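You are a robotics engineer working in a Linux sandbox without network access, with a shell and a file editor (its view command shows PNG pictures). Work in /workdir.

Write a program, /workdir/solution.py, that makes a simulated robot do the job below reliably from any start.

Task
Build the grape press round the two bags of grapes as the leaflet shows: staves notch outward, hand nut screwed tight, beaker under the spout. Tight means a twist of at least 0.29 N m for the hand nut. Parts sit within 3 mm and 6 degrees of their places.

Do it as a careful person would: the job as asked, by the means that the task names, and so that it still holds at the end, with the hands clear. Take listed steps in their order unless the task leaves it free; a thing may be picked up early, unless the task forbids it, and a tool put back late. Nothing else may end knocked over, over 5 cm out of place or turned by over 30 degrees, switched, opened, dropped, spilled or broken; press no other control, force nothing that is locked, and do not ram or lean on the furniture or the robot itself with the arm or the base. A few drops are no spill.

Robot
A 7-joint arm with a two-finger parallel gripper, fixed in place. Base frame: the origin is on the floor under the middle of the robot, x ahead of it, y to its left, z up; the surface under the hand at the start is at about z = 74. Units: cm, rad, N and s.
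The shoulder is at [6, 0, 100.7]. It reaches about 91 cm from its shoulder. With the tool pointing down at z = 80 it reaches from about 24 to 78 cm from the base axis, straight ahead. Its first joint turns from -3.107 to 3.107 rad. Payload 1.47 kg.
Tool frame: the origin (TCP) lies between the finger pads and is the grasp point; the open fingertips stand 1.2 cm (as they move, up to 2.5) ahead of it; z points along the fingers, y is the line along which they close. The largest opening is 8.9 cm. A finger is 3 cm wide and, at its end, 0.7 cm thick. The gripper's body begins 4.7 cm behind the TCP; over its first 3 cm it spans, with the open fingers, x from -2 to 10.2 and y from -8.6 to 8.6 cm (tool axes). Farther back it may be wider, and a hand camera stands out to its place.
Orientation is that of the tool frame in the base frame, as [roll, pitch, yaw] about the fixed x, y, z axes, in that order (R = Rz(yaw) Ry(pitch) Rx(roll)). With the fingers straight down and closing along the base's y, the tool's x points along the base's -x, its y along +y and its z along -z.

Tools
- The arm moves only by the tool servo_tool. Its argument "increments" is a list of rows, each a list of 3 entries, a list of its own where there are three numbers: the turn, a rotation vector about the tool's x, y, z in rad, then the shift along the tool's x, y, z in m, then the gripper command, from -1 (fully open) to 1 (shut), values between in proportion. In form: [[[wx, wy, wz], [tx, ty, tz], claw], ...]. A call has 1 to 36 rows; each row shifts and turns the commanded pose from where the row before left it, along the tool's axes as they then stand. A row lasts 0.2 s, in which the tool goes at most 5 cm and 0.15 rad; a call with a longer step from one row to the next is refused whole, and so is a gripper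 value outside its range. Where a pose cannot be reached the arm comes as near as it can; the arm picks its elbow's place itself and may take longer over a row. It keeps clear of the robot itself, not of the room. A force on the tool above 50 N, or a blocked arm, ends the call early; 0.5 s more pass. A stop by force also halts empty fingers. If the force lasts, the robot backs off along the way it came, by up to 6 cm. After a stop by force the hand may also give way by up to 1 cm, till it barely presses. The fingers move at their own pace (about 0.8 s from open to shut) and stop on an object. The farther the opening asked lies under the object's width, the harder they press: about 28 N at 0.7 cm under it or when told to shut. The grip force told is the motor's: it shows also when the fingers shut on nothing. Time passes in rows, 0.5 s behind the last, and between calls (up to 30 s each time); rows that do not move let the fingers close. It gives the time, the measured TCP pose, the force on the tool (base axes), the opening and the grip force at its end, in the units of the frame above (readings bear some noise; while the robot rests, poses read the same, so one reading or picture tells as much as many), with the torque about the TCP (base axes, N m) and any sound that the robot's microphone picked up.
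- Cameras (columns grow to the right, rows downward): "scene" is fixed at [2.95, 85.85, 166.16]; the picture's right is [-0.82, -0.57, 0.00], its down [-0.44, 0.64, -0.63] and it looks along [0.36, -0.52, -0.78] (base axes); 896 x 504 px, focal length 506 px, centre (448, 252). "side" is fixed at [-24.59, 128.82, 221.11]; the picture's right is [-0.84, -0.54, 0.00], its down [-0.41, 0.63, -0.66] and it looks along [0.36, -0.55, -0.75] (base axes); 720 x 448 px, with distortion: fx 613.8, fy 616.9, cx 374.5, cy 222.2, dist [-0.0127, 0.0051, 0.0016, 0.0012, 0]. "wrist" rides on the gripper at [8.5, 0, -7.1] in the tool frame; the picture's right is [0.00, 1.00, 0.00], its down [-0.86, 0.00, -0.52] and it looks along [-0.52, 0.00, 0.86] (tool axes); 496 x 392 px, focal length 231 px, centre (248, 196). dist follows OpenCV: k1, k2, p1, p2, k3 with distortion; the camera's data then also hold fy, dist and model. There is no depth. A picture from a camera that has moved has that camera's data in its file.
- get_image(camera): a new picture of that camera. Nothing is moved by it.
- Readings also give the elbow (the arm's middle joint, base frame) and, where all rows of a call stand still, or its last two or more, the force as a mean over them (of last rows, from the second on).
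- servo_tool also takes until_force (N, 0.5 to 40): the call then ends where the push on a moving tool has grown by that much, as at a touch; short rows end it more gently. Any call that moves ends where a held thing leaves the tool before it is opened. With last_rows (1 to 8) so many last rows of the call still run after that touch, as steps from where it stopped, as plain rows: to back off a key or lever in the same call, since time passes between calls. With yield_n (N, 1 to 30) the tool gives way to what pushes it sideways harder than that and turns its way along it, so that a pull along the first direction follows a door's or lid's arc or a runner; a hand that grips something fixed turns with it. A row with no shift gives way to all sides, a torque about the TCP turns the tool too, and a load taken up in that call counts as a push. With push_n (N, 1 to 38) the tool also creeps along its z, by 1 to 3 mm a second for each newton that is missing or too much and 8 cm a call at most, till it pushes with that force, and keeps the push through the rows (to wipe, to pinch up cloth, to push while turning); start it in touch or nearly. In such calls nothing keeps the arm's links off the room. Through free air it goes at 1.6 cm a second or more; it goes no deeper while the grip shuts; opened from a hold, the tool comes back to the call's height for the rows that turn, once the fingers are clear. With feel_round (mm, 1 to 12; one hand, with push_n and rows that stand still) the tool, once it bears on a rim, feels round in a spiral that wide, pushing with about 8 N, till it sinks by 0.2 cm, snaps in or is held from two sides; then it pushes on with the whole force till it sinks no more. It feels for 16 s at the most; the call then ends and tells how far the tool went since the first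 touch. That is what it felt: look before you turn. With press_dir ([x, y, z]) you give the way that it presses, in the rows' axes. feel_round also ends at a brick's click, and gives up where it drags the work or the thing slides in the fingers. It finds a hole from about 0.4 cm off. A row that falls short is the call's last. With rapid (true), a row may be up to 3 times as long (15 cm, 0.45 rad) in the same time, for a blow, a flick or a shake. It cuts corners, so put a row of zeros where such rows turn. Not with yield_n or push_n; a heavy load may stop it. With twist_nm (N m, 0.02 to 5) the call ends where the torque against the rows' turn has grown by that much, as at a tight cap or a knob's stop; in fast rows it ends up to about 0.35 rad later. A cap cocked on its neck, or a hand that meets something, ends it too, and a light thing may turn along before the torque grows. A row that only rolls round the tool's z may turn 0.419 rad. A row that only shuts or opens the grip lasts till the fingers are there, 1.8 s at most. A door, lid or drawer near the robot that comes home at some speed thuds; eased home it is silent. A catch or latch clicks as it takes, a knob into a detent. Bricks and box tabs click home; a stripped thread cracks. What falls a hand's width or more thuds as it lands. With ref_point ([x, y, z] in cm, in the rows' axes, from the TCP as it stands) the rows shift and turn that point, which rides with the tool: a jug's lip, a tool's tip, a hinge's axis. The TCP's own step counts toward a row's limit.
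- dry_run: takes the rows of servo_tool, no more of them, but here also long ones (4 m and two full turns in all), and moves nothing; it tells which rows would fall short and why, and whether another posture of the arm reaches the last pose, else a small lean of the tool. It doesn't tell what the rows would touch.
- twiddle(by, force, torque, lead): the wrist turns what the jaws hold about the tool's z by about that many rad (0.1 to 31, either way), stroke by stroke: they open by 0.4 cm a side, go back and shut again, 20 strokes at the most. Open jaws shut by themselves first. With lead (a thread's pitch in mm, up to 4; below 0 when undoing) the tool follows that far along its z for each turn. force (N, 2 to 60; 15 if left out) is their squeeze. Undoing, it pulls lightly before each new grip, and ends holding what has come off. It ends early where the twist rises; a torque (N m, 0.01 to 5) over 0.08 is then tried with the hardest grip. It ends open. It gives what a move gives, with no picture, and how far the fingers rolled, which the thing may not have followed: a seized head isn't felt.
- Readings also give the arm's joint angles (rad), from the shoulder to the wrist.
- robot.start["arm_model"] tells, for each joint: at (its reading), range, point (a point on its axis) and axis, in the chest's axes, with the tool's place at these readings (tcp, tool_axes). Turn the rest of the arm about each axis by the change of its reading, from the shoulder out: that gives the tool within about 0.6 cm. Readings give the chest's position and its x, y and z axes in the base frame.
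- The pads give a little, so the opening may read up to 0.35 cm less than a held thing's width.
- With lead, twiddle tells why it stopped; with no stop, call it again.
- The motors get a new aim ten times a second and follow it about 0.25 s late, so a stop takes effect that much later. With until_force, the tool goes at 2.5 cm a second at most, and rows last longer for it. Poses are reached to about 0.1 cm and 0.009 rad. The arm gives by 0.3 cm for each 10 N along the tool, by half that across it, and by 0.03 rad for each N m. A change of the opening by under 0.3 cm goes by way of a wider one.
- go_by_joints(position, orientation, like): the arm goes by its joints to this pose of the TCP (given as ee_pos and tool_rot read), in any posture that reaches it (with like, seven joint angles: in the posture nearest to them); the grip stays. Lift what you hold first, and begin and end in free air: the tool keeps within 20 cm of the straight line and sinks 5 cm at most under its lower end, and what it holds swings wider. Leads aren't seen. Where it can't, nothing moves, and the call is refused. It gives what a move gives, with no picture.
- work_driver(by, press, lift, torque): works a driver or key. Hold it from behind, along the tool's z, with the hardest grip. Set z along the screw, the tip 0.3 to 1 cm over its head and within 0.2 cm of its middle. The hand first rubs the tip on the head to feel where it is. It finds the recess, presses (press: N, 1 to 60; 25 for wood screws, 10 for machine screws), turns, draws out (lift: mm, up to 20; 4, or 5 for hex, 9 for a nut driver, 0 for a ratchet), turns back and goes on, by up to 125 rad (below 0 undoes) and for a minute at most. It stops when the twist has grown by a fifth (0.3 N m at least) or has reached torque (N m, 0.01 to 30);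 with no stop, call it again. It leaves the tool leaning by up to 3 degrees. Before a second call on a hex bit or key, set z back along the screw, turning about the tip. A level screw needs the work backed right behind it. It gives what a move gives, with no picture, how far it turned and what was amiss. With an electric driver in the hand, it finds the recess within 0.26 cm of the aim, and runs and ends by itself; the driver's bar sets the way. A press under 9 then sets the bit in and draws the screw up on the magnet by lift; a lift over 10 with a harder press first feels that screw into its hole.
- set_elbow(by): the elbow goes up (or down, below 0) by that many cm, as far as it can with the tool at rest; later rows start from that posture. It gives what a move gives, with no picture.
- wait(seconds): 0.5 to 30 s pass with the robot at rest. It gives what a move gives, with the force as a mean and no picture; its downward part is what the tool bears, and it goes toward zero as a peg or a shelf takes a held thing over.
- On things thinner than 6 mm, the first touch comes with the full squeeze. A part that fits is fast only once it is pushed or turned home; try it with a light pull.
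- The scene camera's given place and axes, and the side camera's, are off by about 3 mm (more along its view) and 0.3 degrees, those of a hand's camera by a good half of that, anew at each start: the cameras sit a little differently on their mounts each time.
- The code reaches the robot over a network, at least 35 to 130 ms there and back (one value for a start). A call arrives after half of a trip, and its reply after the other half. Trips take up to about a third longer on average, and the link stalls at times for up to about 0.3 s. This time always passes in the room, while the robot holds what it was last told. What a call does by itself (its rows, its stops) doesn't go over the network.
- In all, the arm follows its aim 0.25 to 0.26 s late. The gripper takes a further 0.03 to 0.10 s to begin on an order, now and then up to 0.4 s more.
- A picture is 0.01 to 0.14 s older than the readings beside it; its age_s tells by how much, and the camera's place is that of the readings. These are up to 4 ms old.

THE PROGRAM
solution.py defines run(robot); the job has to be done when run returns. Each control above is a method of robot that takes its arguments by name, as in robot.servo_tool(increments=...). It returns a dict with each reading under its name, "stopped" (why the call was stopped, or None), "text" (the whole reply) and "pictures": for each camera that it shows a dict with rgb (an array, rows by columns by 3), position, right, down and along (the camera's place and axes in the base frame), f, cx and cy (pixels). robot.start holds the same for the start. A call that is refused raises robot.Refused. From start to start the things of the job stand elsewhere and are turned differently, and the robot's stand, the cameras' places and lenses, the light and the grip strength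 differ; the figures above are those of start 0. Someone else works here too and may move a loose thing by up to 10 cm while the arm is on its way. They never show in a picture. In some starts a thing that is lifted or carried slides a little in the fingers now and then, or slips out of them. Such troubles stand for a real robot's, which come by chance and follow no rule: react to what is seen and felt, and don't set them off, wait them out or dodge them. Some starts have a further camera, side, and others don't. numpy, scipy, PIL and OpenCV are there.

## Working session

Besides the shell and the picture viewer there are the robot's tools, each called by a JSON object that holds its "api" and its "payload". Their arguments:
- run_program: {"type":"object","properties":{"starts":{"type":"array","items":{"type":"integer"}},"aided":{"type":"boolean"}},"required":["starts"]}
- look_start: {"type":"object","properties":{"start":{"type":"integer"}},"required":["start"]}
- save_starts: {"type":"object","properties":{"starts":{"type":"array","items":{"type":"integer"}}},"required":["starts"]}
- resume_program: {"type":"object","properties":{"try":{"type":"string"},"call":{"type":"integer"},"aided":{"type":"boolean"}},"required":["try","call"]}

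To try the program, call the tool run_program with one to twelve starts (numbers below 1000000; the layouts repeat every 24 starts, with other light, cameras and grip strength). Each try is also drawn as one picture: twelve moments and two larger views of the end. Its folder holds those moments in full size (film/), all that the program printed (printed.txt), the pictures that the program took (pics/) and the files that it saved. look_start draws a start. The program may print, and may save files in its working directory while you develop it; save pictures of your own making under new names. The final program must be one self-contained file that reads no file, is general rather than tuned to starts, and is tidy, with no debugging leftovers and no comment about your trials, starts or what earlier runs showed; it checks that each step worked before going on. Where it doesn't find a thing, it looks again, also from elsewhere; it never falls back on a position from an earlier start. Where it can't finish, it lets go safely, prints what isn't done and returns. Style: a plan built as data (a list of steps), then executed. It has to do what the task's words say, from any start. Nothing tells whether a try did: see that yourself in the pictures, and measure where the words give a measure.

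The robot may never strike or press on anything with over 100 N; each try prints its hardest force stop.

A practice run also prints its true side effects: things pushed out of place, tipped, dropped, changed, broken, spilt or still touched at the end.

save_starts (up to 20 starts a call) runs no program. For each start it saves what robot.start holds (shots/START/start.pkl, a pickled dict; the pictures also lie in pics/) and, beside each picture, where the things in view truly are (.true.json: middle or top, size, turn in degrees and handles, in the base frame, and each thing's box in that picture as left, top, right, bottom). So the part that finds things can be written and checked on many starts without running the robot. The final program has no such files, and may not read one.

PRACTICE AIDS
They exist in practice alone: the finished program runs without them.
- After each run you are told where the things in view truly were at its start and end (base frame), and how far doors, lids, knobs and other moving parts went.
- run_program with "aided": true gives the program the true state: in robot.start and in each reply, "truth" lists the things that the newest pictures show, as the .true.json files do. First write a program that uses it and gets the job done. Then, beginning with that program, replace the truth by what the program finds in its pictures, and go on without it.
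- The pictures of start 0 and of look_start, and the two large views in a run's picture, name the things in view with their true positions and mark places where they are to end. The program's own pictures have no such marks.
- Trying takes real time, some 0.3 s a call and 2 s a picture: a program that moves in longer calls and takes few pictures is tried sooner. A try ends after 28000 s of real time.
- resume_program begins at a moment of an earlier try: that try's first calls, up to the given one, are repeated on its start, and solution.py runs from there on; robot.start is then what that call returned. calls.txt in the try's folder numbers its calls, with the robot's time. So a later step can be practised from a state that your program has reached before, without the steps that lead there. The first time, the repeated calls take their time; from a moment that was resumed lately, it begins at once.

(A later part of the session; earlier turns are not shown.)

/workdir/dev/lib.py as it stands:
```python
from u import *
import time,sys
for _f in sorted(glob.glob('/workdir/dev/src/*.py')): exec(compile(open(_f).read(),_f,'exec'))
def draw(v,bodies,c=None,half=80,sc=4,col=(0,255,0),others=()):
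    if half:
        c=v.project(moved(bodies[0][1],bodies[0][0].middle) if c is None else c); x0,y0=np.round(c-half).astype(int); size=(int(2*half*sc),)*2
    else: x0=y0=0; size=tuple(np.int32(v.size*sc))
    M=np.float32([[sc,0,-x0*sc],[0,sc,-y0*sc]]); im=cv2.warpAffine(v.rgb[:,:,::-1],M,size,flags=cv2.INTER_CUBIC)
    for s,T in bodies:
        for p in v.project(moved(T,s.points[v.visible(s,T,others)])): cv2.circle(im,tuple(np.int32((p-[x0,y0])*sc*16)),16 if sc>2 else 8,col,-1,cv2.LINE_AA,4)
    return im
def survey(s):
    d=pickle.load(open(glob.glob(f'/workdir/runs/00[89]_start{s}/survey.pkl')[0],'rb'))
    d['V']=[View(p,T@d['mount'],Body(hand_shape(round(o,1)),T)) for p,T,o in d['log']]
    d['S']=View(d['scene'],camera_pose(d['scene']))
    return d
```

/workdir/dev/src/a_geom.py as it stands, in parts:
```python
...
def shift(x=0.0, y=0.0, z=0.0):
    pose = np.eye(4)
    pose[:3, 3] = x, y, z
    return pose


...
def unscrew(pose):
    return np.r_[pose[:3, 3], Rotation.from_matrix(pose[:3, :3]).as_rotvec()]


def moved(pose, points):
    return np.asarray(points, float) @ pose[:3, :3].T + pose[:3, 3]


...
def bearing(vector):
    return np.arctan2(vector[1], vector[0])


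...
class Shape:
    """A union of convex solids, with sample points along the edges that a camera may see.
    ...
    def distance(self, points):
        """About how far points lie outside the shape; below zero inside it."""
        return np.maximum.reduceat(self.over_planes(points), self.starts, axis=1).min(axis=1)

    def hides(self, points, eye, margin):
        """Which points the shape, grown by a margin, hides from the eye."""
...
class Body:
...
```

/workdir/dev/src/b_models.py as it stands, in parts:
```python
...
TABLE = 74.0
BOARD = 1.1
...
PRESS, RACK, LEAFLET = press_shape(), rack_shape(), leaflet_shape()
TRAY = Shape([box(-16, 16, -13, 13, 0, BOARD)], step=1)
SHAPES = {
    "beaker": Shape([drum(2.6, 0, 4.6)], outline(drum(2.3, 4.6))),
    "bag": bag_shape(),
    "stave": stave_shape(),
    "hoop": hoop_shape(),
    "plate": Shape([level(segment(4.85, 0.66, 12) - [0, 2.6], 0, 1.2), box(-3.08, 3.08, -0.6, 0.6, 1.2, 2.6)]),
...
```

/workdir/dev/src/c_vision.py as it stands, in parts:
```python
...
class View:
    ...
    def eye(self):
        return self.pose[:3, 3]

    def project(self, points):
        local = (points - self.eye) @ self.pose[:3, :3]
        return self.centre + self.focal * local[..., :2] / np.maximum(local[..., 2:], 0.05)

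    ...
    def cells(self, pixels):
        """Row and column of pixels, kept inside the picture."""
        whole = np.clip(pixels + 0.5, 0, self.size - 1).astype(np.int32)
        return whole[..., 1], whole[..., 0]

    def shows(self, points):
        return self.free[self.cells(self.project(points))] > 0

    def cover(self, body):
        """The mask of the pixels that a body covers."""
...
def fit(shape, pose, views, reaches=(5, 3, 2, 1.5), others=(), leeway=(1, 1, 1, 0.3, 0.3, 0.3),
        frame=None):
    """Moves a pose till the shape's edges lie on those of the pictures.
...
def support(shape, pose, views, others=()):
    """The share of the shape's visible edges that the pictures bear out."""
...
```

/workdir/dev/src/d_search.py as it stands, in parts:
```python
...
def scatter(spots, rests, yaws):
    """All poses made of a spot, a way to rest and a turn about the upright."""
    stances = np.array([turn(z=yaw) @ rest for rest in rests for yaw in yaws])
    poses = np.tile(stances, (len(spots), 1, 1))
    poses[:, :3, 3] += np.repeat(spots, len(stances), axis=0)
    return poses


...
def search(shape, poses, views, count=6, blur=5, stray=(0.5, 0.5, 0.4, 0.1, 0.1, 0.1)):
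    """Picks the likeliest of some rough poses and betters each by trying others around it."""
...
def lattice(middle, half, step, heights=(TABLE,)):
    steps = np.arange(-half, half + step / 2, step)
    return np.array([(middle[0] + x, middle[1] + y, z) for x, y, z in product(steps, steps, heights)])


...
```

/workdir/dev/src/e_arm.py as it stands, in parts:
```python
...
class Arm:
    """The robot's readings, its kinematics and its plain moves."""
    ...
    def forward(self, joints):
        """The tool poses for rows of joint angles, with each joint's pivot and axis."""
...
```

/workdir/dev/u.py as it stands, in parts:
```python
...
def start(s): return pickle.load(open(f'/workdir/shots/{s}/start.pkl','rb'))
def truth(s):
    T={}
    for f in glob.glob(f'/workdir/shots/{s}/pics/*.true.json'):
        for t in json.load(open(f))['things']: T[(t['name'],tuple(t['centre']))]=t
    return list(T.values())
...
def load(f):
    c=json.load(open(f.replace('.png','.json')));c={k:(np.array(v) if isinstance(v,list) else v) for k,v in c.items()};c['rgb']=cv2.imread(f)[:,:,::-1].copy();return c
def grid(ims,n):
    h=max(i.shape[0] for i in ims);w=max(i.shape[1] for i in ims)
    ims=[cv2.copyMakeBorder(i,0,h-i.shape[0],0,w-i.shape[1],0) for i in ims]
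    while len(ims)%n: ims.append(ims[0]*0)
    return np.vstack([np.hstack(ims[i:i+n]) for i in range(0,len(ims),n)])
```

View /workdir/v/a.png

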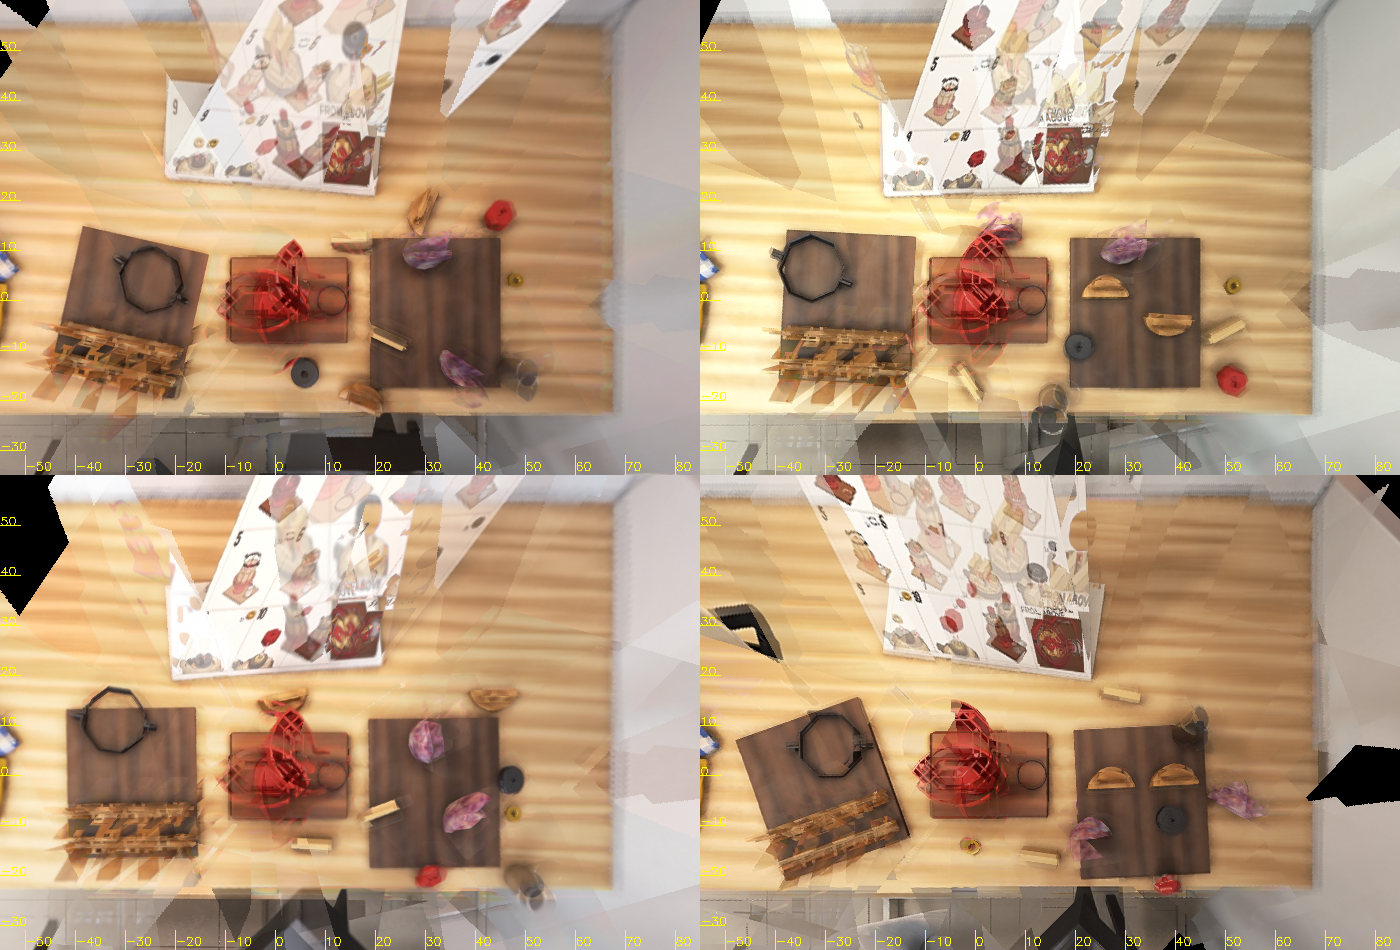

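```bash
cd /workdir/dev
sed -i 's/TRAY = Shape(\[box(-16, 16, -13, 13, 0, BOARD)\], step=1)/TRAY = Shape([box(-13, 13, -15, 15, 0, BOARD)], step=1)/' src/b_models.py
cat > t2.py <<'E'
from lib import *
FLAT=(1,1,.01,3e-4,3e-4,.3)
def find_fixture(shape,guess,views,half,swing,others):
    poses=scatter(lattice(guess[:2,3],half,1),[np.eye(4)],bearing(guess[:,0])+np.arange(-swing,swing+.01,.05))
    C=[fit(shape,c,views,others=others,leeway=FLAT) for c in search(shape,poses,views,count=4,stray=(.4,.4,0,0,0,.03))]
    S=[support(shape,c,views,others) for c in C]
    return C[np.argmax(S)],np.sort(S)[::-1]
out={}
for s in range(24,48):
    d=survey(s);T=d['press'];V=d['V'];t=time.time();o=[Body(PRESS,T)];r={}
    txt=f'{s} '
    for n,sh,g,h,sw in (('rack',RACK,(-28,-12),8,.5),('tray',TRAY,(32,-3),8,.5),('leaf',LEAFLET,(0,22),8,.3)):
        P,S=find_fixture(sh,T@shift(*g),V,h,sw,o);r[n]=P
        txt+=f'{n} {np.round(unscrew(inv(T)@P)[[0,1,5]],2)} {S.round(2)[:2]} '
    print(txt,round(time.time()-t,1));out[s]=r
    if s==46: cv2.imwrite('../v/a.png',grid([draw(v,[(RACK,r['rack']),(TRAY,r['tray']),(LEAFLET,r['leaf'])],half=0,sc=1,others=o) for v in V[:3]+V[4:5]+V[6:]],3))
pickle.dump(out,open('fix.pkl','wb'))
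E
python t2.py
```

```text
24 rack [-28.19 -11.64  -0.07] [0.54 0.4 ] tray [31.75 -3.24 -0.05] [0.57 0.37] leaf [ 3.72 23.05  0.13] [0.93 0.93]  1.4
25 rack [-28.11 -13.11  -0.08] [0.62 0.42] tray [32.04 -2.45 -0.  ] [0.73 0.47] leaf [ 1.48 18.98 -0.06] [0.93 0.64]  1.2
26 rack [-28.58 -10.21   0.02] [0.55 0.38] tray [31.88 -3.47  0.01] [0.69 0.41] leaf [ 0.44 20.6   0.08] [0.89 0.57]  1.3
27 rack [-27.46 -13.18  -0.03] [0.61 0.42] tray [32.05 -2.56 -0.  ] [0.69 0.49] leaf [ 5.46 20.72  0.09] [0.9 0.6]  1.2
28 rack [-26.83  -9.96  -0.05] [0.64 0.44] tray [29.94 -3.11 -0.02] [0.77 0.48] leaf [ 3.54 22.45  0.22] [0.86 0.56]  1.1
29 rack [-25.44 -10.58   0.12] [0.62 0.46] tray [32.03 -2.44 -0.  ] [0.75 0.5 ] leaf [ 0.81 19.64 -0.11] [0.85 0.63]  1.2
30 rack [-29.06 -12.45   0.07] [0.6  0.34] tray [32.06 -2.48  0.  ] [0.78 0.49] leaf [ 1.19 23.1   0.15] [0.93 0.6 ]  1.2
31 rack [-25.39  -9.69  -0.02] [0.61 0.43] tray [32.06 -2.49  0.  ] [0.67 0.43] leaf [ 3.69 20.46 -0.1 ] [0.89 0.58]  1.3
32 rack [-27.44 -10.08   0.06] [0.66 0.47] tray [32.04 -2.45 -0.  ] [0.82 0.5 ] leaf [ 0.4  22.69 -0.01] [0.88 0.74]  1.3
33 rack [-29.26 -11.83  -0.1 ] [0.64 0.41] tray [32.2  -2.86  0.  ] [0.71 0.46] leaf [ 1.19 20.43 -0.05] [0.91 0.63]  1.3
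34 rack [-26.53 -10.43   0.11] [0.64 0.48] tray [32.04 -2.49  0.  ] [0.75 0.48] leaf [ 2.27 18.36 -0.04] [0.8  0.56]  1.4
35 rack [-26.19 -10.79   0.19] [0.6  0.41] tray [32.05 -2.48  0.  ] [0.73 0.5 ] leaf [ 5.25 21.52 -0.16] [0.91 0.62]  1.3
36 rack [-30.23 -11.69  -0.29] [0.64 0.44] tray [31.38 -1.74  0.03] [0.71 0.69] leaf [ 1.62 16.94  0.  ] [0.92 0.69]  1.3
37 rack [-31.18 -11.    -0.22] [0.62 0.44] tray [32.05 -2.5   0.  ] [0.7  0.48] leaf [-1.08 22.75 -0.08] [0.9  0.63]  1.1
38 rack [-25.71 -10.     0.03] [0.65 0.46] tray [32.04 -2.45 -0.  ] [0.75 0.47] leaf [ 4.6  20.88 -0.11] [0.88 0.66]  1.2
39 rack [-26.1  -10.14  -0.05] [0.66 0.51] tray [32.03 -2.47  0.  ] [0.78 0.51] leaf [ 2.8  21.33  0.02] [0.9  0.62]  1.2
40 rack [-24.82 -12.13   0.06] [0.58 0.42] tray [32.05 -2.45  0.  ] [0.66 0.44] leaf [ 5.83 21.27 -0.09] [0.88 0.48]  1.3
41 rack [-31.01  -9.09  -0.2 ] [0.54 0.35] tray [33.69 -2.08  0.1 ] [0.51 0.42] leaf [-0.17 20.29 -0.05] [0.87 0.52]  1.4
42 rack [-27.89  -9.57  -0.15] [0.56 0.42] tray [32.04 -2.54 -0.  ] [0.63 0.51] leaf [-1.02 21.43 -0.1 ] [0.91 0.66]  1.4
43 rack [-27.9  -13.22  -0.03] [0.57 0.4 ] tray [32.07 -2.49 -0.  ] [0.67 0.4 ] leaf [ 2.24 16.73 -0.  ] [0.92 0.69]  1.3
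44 rack [-25.57 -13.23  -0.08] [0.64 0.45] tray [32.04 -2.44 -0.  ] [0.78 0.5 ] leaf [ 4.72 22.78 -0.13] [0.93 0.65]  1.2
45 rack [-27.99 -11.73  -0.01] [0.59 0.39] tray [30.95 -3.01  0.01] [0.67 0.46] leaf [-2.03 20.08 -0.2 ] [0.84 0.49]  1.2
46 rack [-27.86 -10.91   0.35] [0.64 0.46] tray [33.32 -5.3   0.05] [0.7  0.46] leaf [ 2.26 21.77 -0.14] [0.91 0.61]  1.2
47 rack [-31.46 -11.65  -0.22] [0.6  0.41] tray [32.54 -1.17  0.07] [0.64 0.49] leaf [-0.84 19.85 -0.05] [0.91 0.56]  1.2
```

View /workdir/v/a.png

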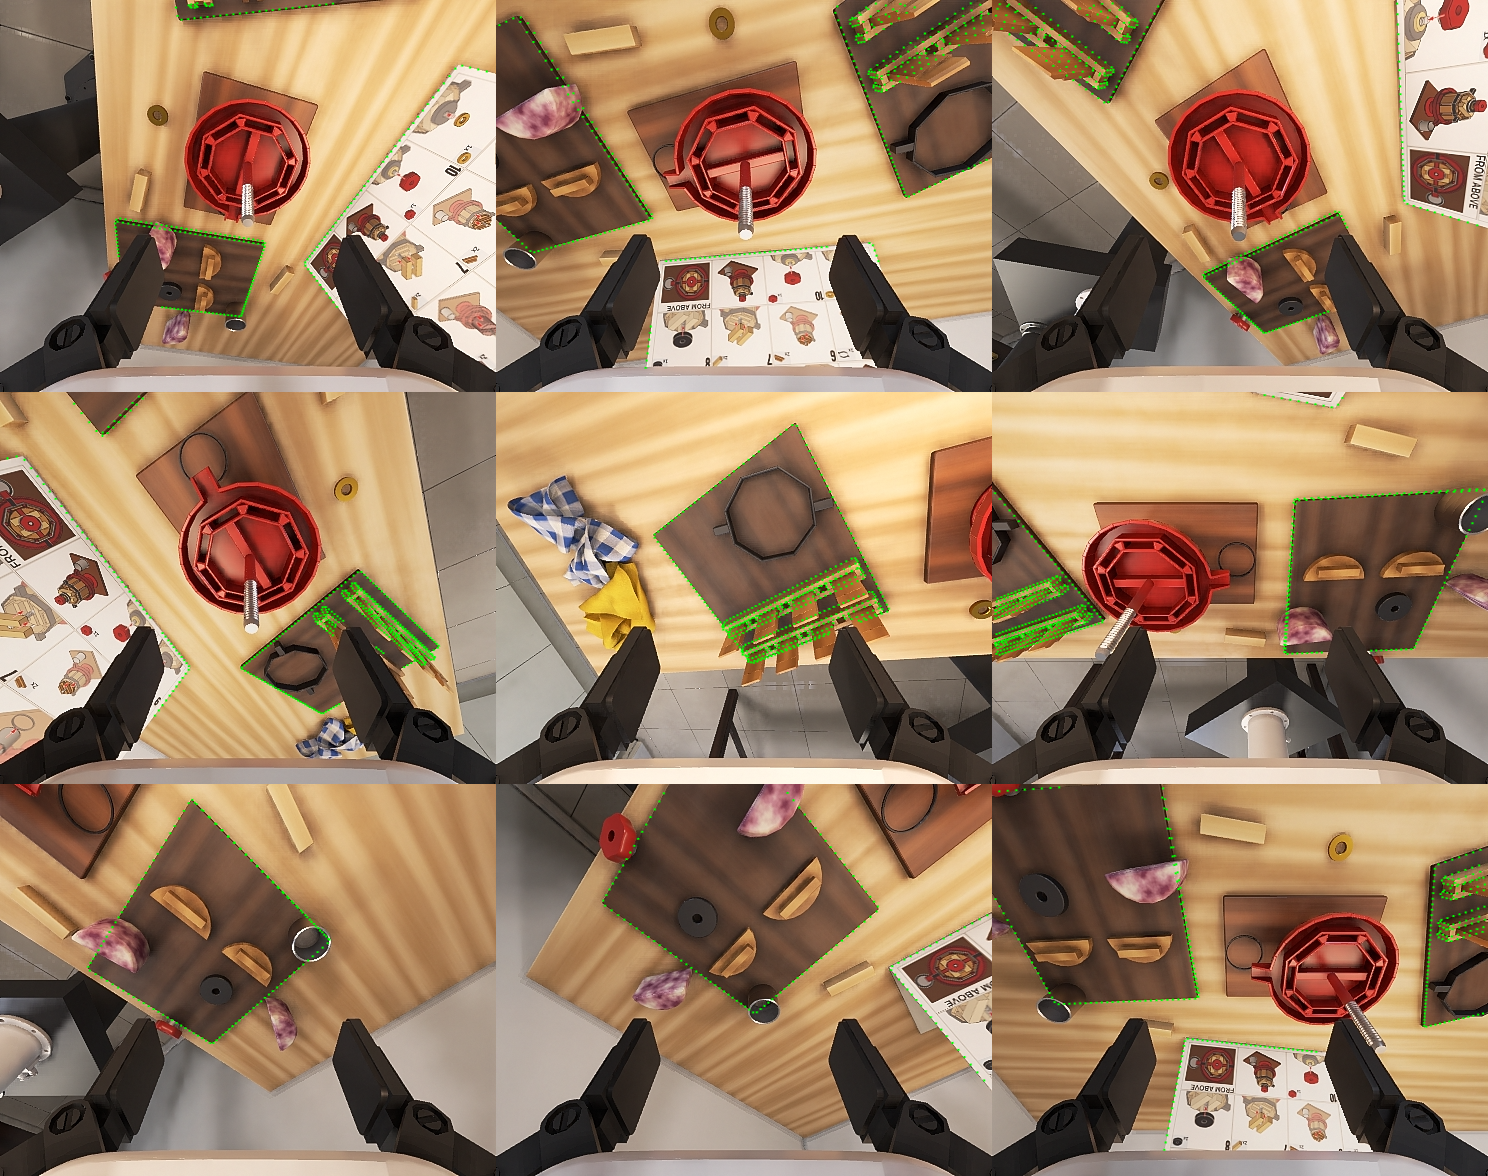

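```bash
cd /workdir/dev && cat > t3.py <<'E'
from lib import *
import copy
F=pickle.load(open('fix.pkl','rb'))
NAME={'juice beaker':'beaker','bag of grapes':'bag','half round plate':'plate','press block':'block','basket stave':'stave','basket hoop':'hoop'}
YAW=dict(beaker=[0],bag=np.arange(24)*pi/12,plate=np.arange(24)*pi/12,block=np.arange(12)*pi/12,hoop=np.arange(24)*pi/24,disc=[0],washer=[0],nut=np.arange(3)*pi/9)
def tint(body,views,others=()):
    c=[]
    for v in views:
        if not v.shows(body.middle): continue
        if any(o.shape.hides(moved(inv(o.pose),[body.middle]),moved(inv(o.pose),v.eye),0)[0] for o in others): continue
        m=cv2.erode(v.cover(body),np.ones((3,3),np.uint8))*v.free
        if m.sum()>10: c.append(v.rgb[m>0])
    return np.median(np.vstack(c),0) if c else np.zeros(3)
def without(v,bodies):
    w=copy.copy(v);w.free=v.free.copy();w.edge_maps={}
    for b in bodies: w.free[v.cover(b)>0]=0
    return w
res={}
for s in map(int,sys.argv[1:]):
    d=survey(s);T=d['press'];V=d['V'];f=F[s];t=time.time()
    [v.ridges for v in V]
    fix=[Body(PRESS,T),Body(RACK,f['rack']),Body(TRAY,f['tray']),Body(LEAFLET,f['leaf'])]
    st=[Body(SHAPES['stave'],f['rack']@shift(x,y,BOARD)) for x in (-9.3,-3.1,3.1,9.3) for y in (-3.1,3.1)]
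    W=[without(v,[Body(Shape(bulk=PRESS.solids[1:]),T),fix[3]]+st) for v in V]
    spots=moved(T,[(x,y,.5) for x in np.arange(-55,65,1.) for y in np.arange(-25,28,1.)])
    dist=lambda P:np.min([b.shape.distance(moved(inv(b.pose),P)) for b in fix],0)
    dd=dist(spots); spots[:,2]=TABLE+BOARD*np.clip(1-dd/3,0,1); spots=spots[dist(spots+[0,0,1])>.5]
    R={}
    for k in YAW:
        sh=SHAPES[k];o=fix+st
        C=search(sh,scatter(spots,[np.eye(4)],YAW[k]),W,count=8,blur=4)
        C=[fit(sh,c,V,others=o,reaches=(3,2,1.5)) for c in C]
        L=[]
        for c in C:
            b=Body(sh,c);tr=[norm(b.middle-t['centre']) for t in truth(s%24) if NAME[t['name']]==k]
            L.append((support(sh,c,V,o),min(tr) if tr else -1,tint(b,V,o),c))
        L.sort(key=lambda a:-a[0]);R[k]=L
    pickle.dump(R,open(f'/tmp/det{s}.pkl','wb'))
    print(s,' '.join(k[:4]+':'+','.join(f'{int(a[0]*100)}'+('*' if 0<=a[1]<.5 else '~' if 0<=a[1]<3 else '') for a in R[k][:4 if k in('bag','plate','block') else 2]) for k in R),round(time.time()-t),flush=True)
E
export OMP_NUM_THREADS=1 OPENBLAS_NUM_THREADS=1; (python t3.py $(seq 24 35) > /tmp/o1 & python t3.py $(seq 36 47) > /tmp/o2; wait; cat /tmp/o1 /tmp/o2)
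```

```text
24 beak:61*,56 bag:53*,45*,39,38 plat:64*,62*,45,43 bloc:74*,73*,66*,61 hoop:59*,51* disc:65,50 wash:66,57 nut:63,63 8
25 beak:80*,37 bag:60*,51*,44~,40~ plat:78*,63*,57,37 bloc:75*,74*,69,63 hoop:68*,58* disc:88,59 wash:68,43 nut:77,77 8
26 beak:62~,35 bag:60*,54*,47*,43~ plat:62*,57*,48,37 bloc:74*,72*,63,52~ hoop:60*,53* disc:69,68 wash:68,41 nut:48,48 8
27 beak:70*,39 bag:59*,57*,38~,37 plat:72*,69*,52~,45* bloc:80*,80*,79*,60 hoop:70*,62* disc:87,57 wash:87,61 nut:47,46 7
28 beak:79*,51 bag:58*,57*,42~,41~ plat:80*,65*,48,48* bloc:86*,86*,78*,57 hoop:75*,75* disc:87,61 wash:81,42 nut:71,70 8
29 beak:77*,44 bag:56*,55*,44~,36 plat:75*,72*,46*,41* bloc:87*,66,63,55* hoop:67*,60* disc:88,57 wash:83,50 nut:69,68 8
30 beak:65*,53 bag:56*,46*,36,35 plat:64*,52,49,49 bloc:83*,67,65*,61 hoop:63*,56* disc:82,55 wash:83,41 nut:71,71 8
31 beak:63*,36 bag:67*,59*,45,40~ plat:74*,74*,60*,51* bloc:79*,72*,72*,50 hoop:65*,59* disc:87,55 wash:81,54 nut:76,76 7
32 beak:77*,37 bag:60*,58*,51~,38 plat:78*,77*,50,48* bloc:80*,72*,57~,51 hoop:73*,63* disc:87,62 wash:87,64 nut:81,81 7
33 beak:81*,48 bag:59*,48,46~,42 plat:76*,75*,48*,45* bloc:82*,81*,73,67 hoop:71*,61* disc:79,51 wash:88,52 nut:77,77 7
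34 beak:78*,36 bag:55*,51*,45~,37~ plat:69*,69*,46*,45* bloc:86*,77*,66,65 hoop:71*,63* disc:76,54 wash:89,52 nut:75,40 7
35 beak:64*,63* bag:61*,54*,53*,41~ plat:77*,62*,46*,35 bloc:77*,73*,68,61 hoop:64*,56* disc:76,54 wash:86,41 nut:81,38 7
36 beak:76*,43 bag:55*,52*,49~,43 plat:78*,76*,61,47* bloc:87*,78*,71,65 hoop:74*,64* disc:75,58 wash:84,47 nut:84,84 8
37 beak:60*,39 bag:60*,56*,42~,42 plat:69*,63*,61,45* bloc:85*,79*,75,57 hoop:67*,56* disc:84,55 wash:83,65 nut:82,39 8
38 beak:82*,56 bag:67*,62*,49~,41 plat:69*,69*,46*,38 bloc:78*,77*,70,64 hoop:75*,65* disc:86,57 wash:86,53 nut:85,85 8
39 beak:82*,52 bag:65*,60*,44,43~ plat:78*,75*,58*,51 bloc:80*,80*,74,72* hoop:74*,63* disc:78,59 wash:84,50 nut:85,85 8
40 beak:65*,54 bag:60*,55*,43~,38~ plat:61*,51,49*,48* bloc:84*,71*,63,59 hoop:60*,54* disc:68,54 wash:67,51 nut:66,41 8
41 beak:58*,37 bag:52*,42,40,36~ plat:57*,54,45*,44 bloc:79*,78*,71*,58 hoop:58*,57* disc:60,39 wash:76,45 nut:75,74 7
42 beak:61*,56 bag:58*,56*,38,35~ plat:67*,61*,40*,39~ bloc:81*,77*,58,47 hoop:58*,50* disc:69,54 wash:71,41 nut:66,66 7
43 beak:63*,36 bag:58*,51*,37,35 plat:71*,62*,50,43* bloc:92,74*,60*,53 hoop:59*,52* disc:75,50 wash:83,45 nut:66,64 7
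44 beak:76*,40 bag:65*,52*,37,37 plat:81*,78*,49*,46* bloc:85*,69*,51,48 hoop:72*,67* disc:81,59 wash:88,45 nut:82,82 7
45 beak:68*,40 bag:54*,51*,39~,39 plat:67*,63*,44*,44 bloc:80*,72*,62,59 hoop:68*,58* disc:76,59 wash:81,42 nut:76,76 7
46 beak:74*,39 bag:56*,55*,37~,37 plat:75*,73*,46*,45* bloc:77*,72*,71,70 hoop:70*,61* disc:76,60 wash:84,43 nut:41,39 7
47 beak:69*,55 bag:61*,59*,42~,42~ plat:74*,72*,48*,42* bloc:82*,70*,62,61 hoop:68*,59* disc:80,56 wash:73,59 nut:72,49 7
```

```bash
cd /workdir/dev && cat > t4.py <<'E'
from lib import *
ims=[]
def bestviews(d,b,n=2):
    V=[v for v in d['V'] if v.shows(moved(b.pose,b.shape.corners)).all()]
    return sorted(V,key=lambda v:norm(v.eye-b.middle))[:n]
for s in range(24,48):
    d=survey(s);R=pickle.load(open(f'/tmp/det{s}.pkl','rb'));T=d['press']
    txt=f'{s} '
    for k in ('nut','disc','washer'):
        a=R[k][0];b=Body(SHAPES[k],a[3])
        txt+=f'{k} {moved(inv(T),b.middle).round(1)} t{np.degrees(np.arccos(a[3][2,2])):.0f} {a[2].astype(int)} | '
        if k=='nut':
            for v in bestviews(d,b):
                im=draw(v,[(b.shape,b.pose)],half=30,sc=2.5);cv2.putText(im,str(s),(2,14),0,.5,(255,255,0));ims.append(im)
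    print(txt)
cv2.imwrite('../v/a.png',grid(ims,10))
E
python t4.py
```

```text
24 nut [37.3  6.4  2.5] t5 [171  48  38] | disc [ 19.5 -15.4   1.6] t2 [65 59 54] | washer [52.6 -7.3  0.3] t6 [168 120  39] | 
25 nut [ 15.1 -15.4   1.3] t3 [223  58  48] | disc [  3.3 -14.6   0.6] t2 [83 76 74] | washer [ 51.2 -19.3   0.2] t12 [153 109  39] | 
26 nut [46.4 -0.8  0.9] t6 [59 56 57] | disc [46.9 -0.9  1.2] t12 [60 56 57] | washer [48.1 -7.7  0.4] t2 [162 120  48] | 
27 nut [ 44.5 -15.8   4.2] t5 [69 58 52] | disc [ -6.6 -16.8   0.5] t1 [88 81 77] | washer [26.  -2.4  1.5] t2 [136  97  34] | 
28 nut [ 31.8 -14.3   2.4] t5 [176  42  33] | disc [  4.6 -17.5   0.6] t3 [67 59 54] | washer [42.9  8.2  1.5] t1 [148  98  27] | 
29 nut [ 41.3 -12.6   2.4] t4 [144  45  43] | disc [  0.1 -15.4   0.6] t2 [66 62 64] | washer [ 11.  -13.1   0.3] t1 [107  80  31] | 
30 nut [26.8  2.2  2.6] t6 [188  47  39] | disc [  1.9 -19.9   0.6] t1 [68 64 63] | washer [41.2  8.4  1.5] t1 [128  90  30] | 
31 nut [ 26.  -18.8   1.4] t2 [188  50  42] | disc [  2.4 -15.2   0.7] t2 [81 70 68] | washer [39.2 -0.1  1.5] t1 [140  97  32] | 
32 nut [47.  -6.4  1.3] t0 [162  45  40] | disc [ -7.2 -15.3   0.6] t1 [76 68 69] | washer [ 30.6 -14.7   1.4] t2 [129  92  30] | 
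33 nut [41.5 14.   1.4] t4 [177  46  40] | disc [55.3 -3.3  0.6] t1 [50 47 47] | washer [ -5.5 -13.9   0.4] t1 [141  99  43] | 
34 nut [  8.3 -20.5   1.4] t5 [181  46  38] | disc [28.7  2.9  1.7] t1 [65 57 54] | washer [29.6 -4.8  1.5] t1 [124  89  28] | 
35 nut [ 48.7 -17.7   1.3] t2 [180  50  45] | disc [ 30.2 -20.4   0.5] t2 [62 58 59] | washer [ 1.8 14.6  0.4] t0 [255 233 123] | 
36 nut [48.7  2.9  1.3] t2 [155  43  37] | disc [ 27.8 -12.    1.7] t2 [56 50 49] | washer [  4.9 -14.3   0.3] t4 [112  76  25] | 
37 nut [44.1 16.3  1.3] t2 [165  44  37] | disc [  5.8 -14.7   0.6] t1 [64 55 53] | washer [48.4  4.1  0.4] t2 [120  83  30] | 
38 nut [51.  -9.6  1.1] t2 [140  41  33] | disc [  8.9 -20.1   0.6] t1 [56 52 50] | washer [ -3.4 -19.6   0.3] t2 [109  74  26] | 
39 nut [ 50.6 -15.6   1.2] t3 [180  55  49] | disc [20.6 -9.   1.6] t2 [75 74 73] | washer [52.1  3.   0.4] t1 [155 117  41] | 
40 nut [40.9  8.1  2.4] t3 [170  42  33] | disc [ 20.7 -11.1   1.6] t2 [58 53 49] | washer [ 37.4 -21.3   0.4] t10 [106  74  25] | 
41 nut [  7.  -18.3   1.3] t3 [170  40  32] | disc [44.7 13.8  1.8] t21 [57 50 44] | washer [38.   3.1  1.6] t4 [142  96  31] | 
42 nut [36.7  2.2  2.6] t6 [191  48  35] | disc [  8.  -14.9   0.4] t9 [62 52 44] | washer [ 18.  -17.5   1.1] t28 [131  87  30] | 
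43 nut [ 27.  -20.2   1.4] t5 [163  42  33] | disc [  9.3 -16.1   0.6] t1 [62 56 52] | washer [ 23.6 -11.7   1.4] t2 [121  83  24] | 
44 nut [  9.6 -20.8   1.3] t4 [201  56  51] | disc [ 19.5 -15.9   1.6] t1 [58 55 56] | washer [ 8.4 15.7  0.3] t1 [200 140  58] | 
45 nut [ 32.9 -19.6   1.3] t2 [205  52  44] | disc [ 16.4 -15.5   1.2] t20 [72 66 65] | washer [ 34.8 -12.9   1.4] t2 [131  93  33] | 
46 nut [-56.9   7.1   1.4] t27 [186 170 167] | disc [38.8 -8.7  1.6] t2 [51 46 44] | washer [ -1.  -14.4   0.2] t8 [136  94  35] | 
47 nut [ 35.3 -10.    2.5] t5 [190  47  40] | disc [ 27.7 -18.4   1.2] t15 [65 61 61] | washer [ 40.5 -21.3   0.1] t12 [118  84  30] | 
```

View /workdir/v/a.png

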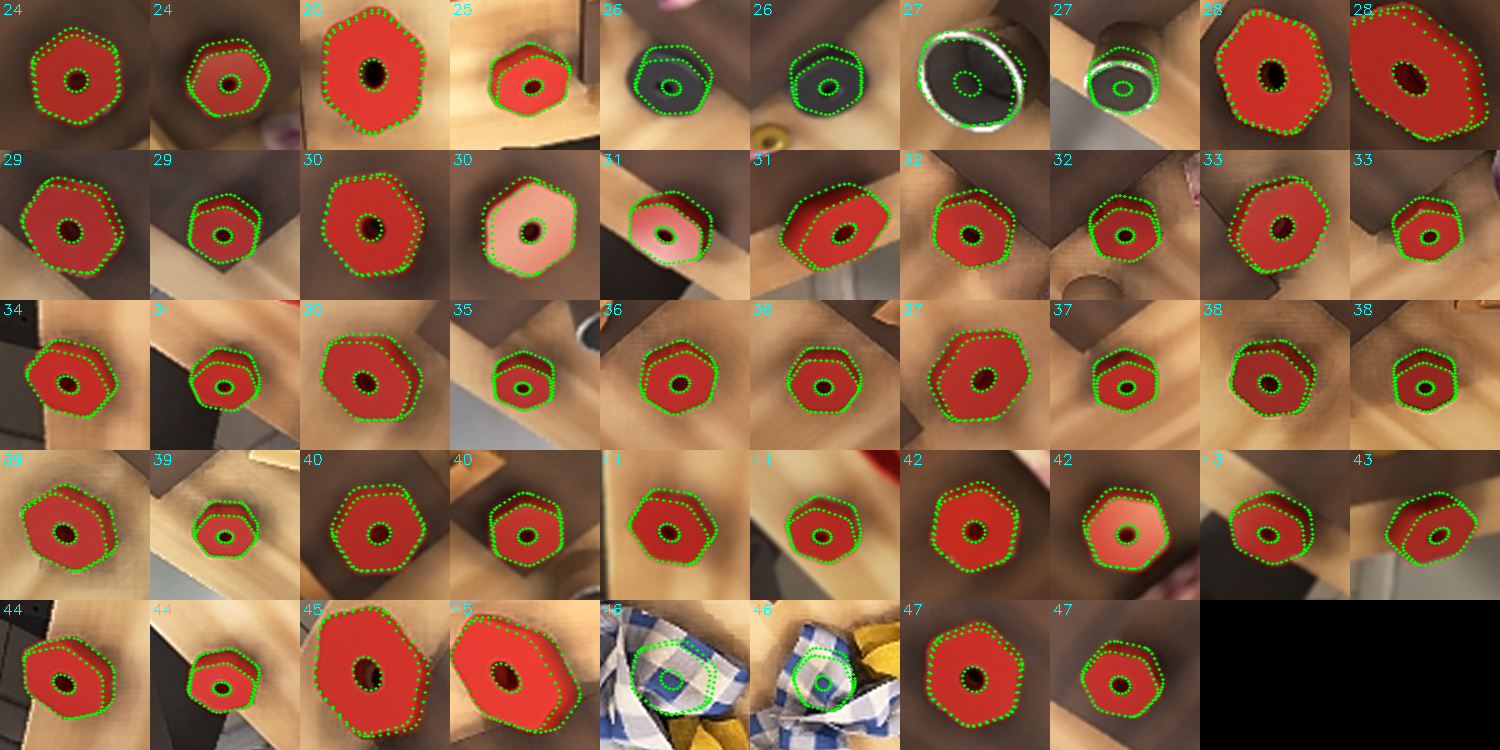

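```bash
cd /workdir/dev && cat > t5.py <<'E'
from lib import *
F=pickle.load(open('fix.pkl','rb'))
A={}
rng=np.random.default_rng(0)
def inner(sh):
    P=rng.uniform(sh.low,sh.high,(3000,3));d=sh.distance(P);return P[d<.5*d.min()][:30]
for s in range(24,48):
    d=survey(s);R=pickle.load(open(f'/tmp/det{s}.pkl','rb'));T=d['press']
    L=[(k,moved(R[k][0][3],inner(SHAPES[k]))) for k in R if R[k][0][0]>.5 and R[k][0][1]<.5]
    L+=[('stave',moved(F[s]['rack']@shift(3.1,3.1,BOARD),inner(SHAPES['stave']))),('tray',moved(F[s]['tray'],inner(TRAY))),('table',moved(T,np.c_[rng.uniform(-40,50,30),np.full(30,17),np.zeros(30)]))]
    for k,P in L:
        for v in d['V'][5:]:
            Q=P[v.shows(P)&(norm(P-v.eye,axis=1)<55)]
            c=v.smooth[v.cells(v.project(Q))]+8
            A.setdefault(k,[]).append(np.c_[np.log(c[:,[0,2]]/c[:,1:2]),c[:,1]])
for k,a in A.items():
    a=np.vstack(a);print(k.ljust(7),*[np.percentile(a[:,i],[5,20,50,80,95]).round(2) for i in range(3)])
m=start(0)['arm_model'];print(m)
class R: start=start(0)
a=Arm(R);p=a.forward(np.array([[0,.2,0,1.5,0,1.3,0.]]));print(p[0],p[1],p[2])
E
python t5.py
```

```text
beaker  [0.02 0.07 0.13 0.26 0.33] [-0.34 -0.22 -0.1  -0.04  0.  ] [ 41.42  52.72  70.48 106.88 187.18]
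bag     [0.11 0.23 0.38 0.49 0.6 ] [-0.09 -0.03  0.05  0.12  0.2 ] [ 73.93 103.17 137.85 183.95 220.77]
plate   [0.24 0.31 0.38 0.42 0.47] [-0.65 -0.57 -0.51 -0.45 -0.39] [ 75.03  96.87 128.24 162.68 194.49]
block   [0.1  0.15 0.19 0.23 0.31] [-0.52 -0.44 -0.39 -0.33 -0.27] [117.47 165.41 193.08 210.27 232.06]
hoop    [0.04 0.07 0.11 0.14 0.19] [-0.16 -0.09 -0.06 -0.02  0.01] [ 35.69  69.56  90.4  103.95 119.86]
disc    [0.01 0.04 0.07 0.11 0.2 ] [-0.13 -0.07 -0.03  0.01  0.04] [ 39.41  57.5   69.87  89.71 102.86]
washer  [0.15 0.27 0.33 0.38 0.48] [-1.16 -1.03 -0.89 -0.66 -0.32] [ 43.86  77.48 102.66 137.   194.51]
nut     [0.73 1.09 1.21 1.3  1.67] [-0.28 -0.2  -0.14 -0.08 -0.03] [ 16.76  48.28  55.17  65.51 106.8 ]
stave   [0.24 0.34 0.43 0.48 0.51] [-0.71 -0.65 -0.58 -0.45 -0.4 ] [ 79.86  98.52 117.99 141.2  181.65]
tray    [0.2  0.26 0.3  0.34 0.4 ] [-0.44 -0.25 -0.2  -0.15 -0.07] [ 53.4   65.39  77.52  92.85 146.82]
table   [0.04 0.1  0.17 0.27 0.36] [-0.44 -0.39 -0.32 -0.22 -0.05] [105.78 158.01 202.29 228.87 251.62]
{'at': [1.44042, -0.7655, -0.89012, 2.08497, -0.56863, 1.59488, -2.44433], 'range': [[-3.05433, 3.05433], [-2.02458, 2.05949], [-3.05433, 3.05433], [-0.05236, 3.15905], [-3.05433, 3.05433], [-1.65806, 3.10669], [-3.05433, 3.05433]], 'point': [[6.0, 0.0, 0.0], [6.0, 0.0, 0.0], [3.36, -20.13, 21.13], [7.72, -18.3, 23.42], [36.52, 0.38, 30.8], [36.52, 0.38, 30.8], [42.36, 5.26, 21.11]], 'axis': [[0.0, 0.0, 1.0], [-0.9915, 0.1299, 0.0], [-0.09, -0.687, 0.7211], [-0.5512, 0.6374, 0.5384], [0.7665, 0.6418, 0.025], [-0.642, 0.7667, 0.0001], [0.0006, 0.0006, -1.0]], 'slides': [False, False, False, False, False, False, False], 'tcp': [42.37, 5.27, 6.13], 'tool_axes': [[-1.0, 0.0002, -0.0006], [0.0002, 1.0, 0.0006], [0.0006, 0.0006, -1.0]]}
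[[[  0.99    0.001   0.141  62.947]
  [  0.001  -1.      0.      0.017]
  [  0.141   0.     -0.99  108.269]
  [  0.      0.      0.      1.   ]]] [[[  6.01   -0.008 100.69 ]
  [  6.01   -0.008 100.69 ]
  [ 11.834  -0.002 129.408]
  [ 16.983  -0.003 128.366]
  [ 51.943   0.021 131.628]
  [ 51.943   0.021 131.628]
  [ 60.836   0.018 123.1  ]]] [[[ 0.     0.     1.   ]
  [-0.001  1.     0.   ]
  [ 0.199  0.     0.98 ]
  [-0.001  1.    -0.   ]
  [ 0.992  0.001 -0.129]
  [-0.001  1.    -0.   ]
  [ 0.141  0.    -0.99 ]]]
```

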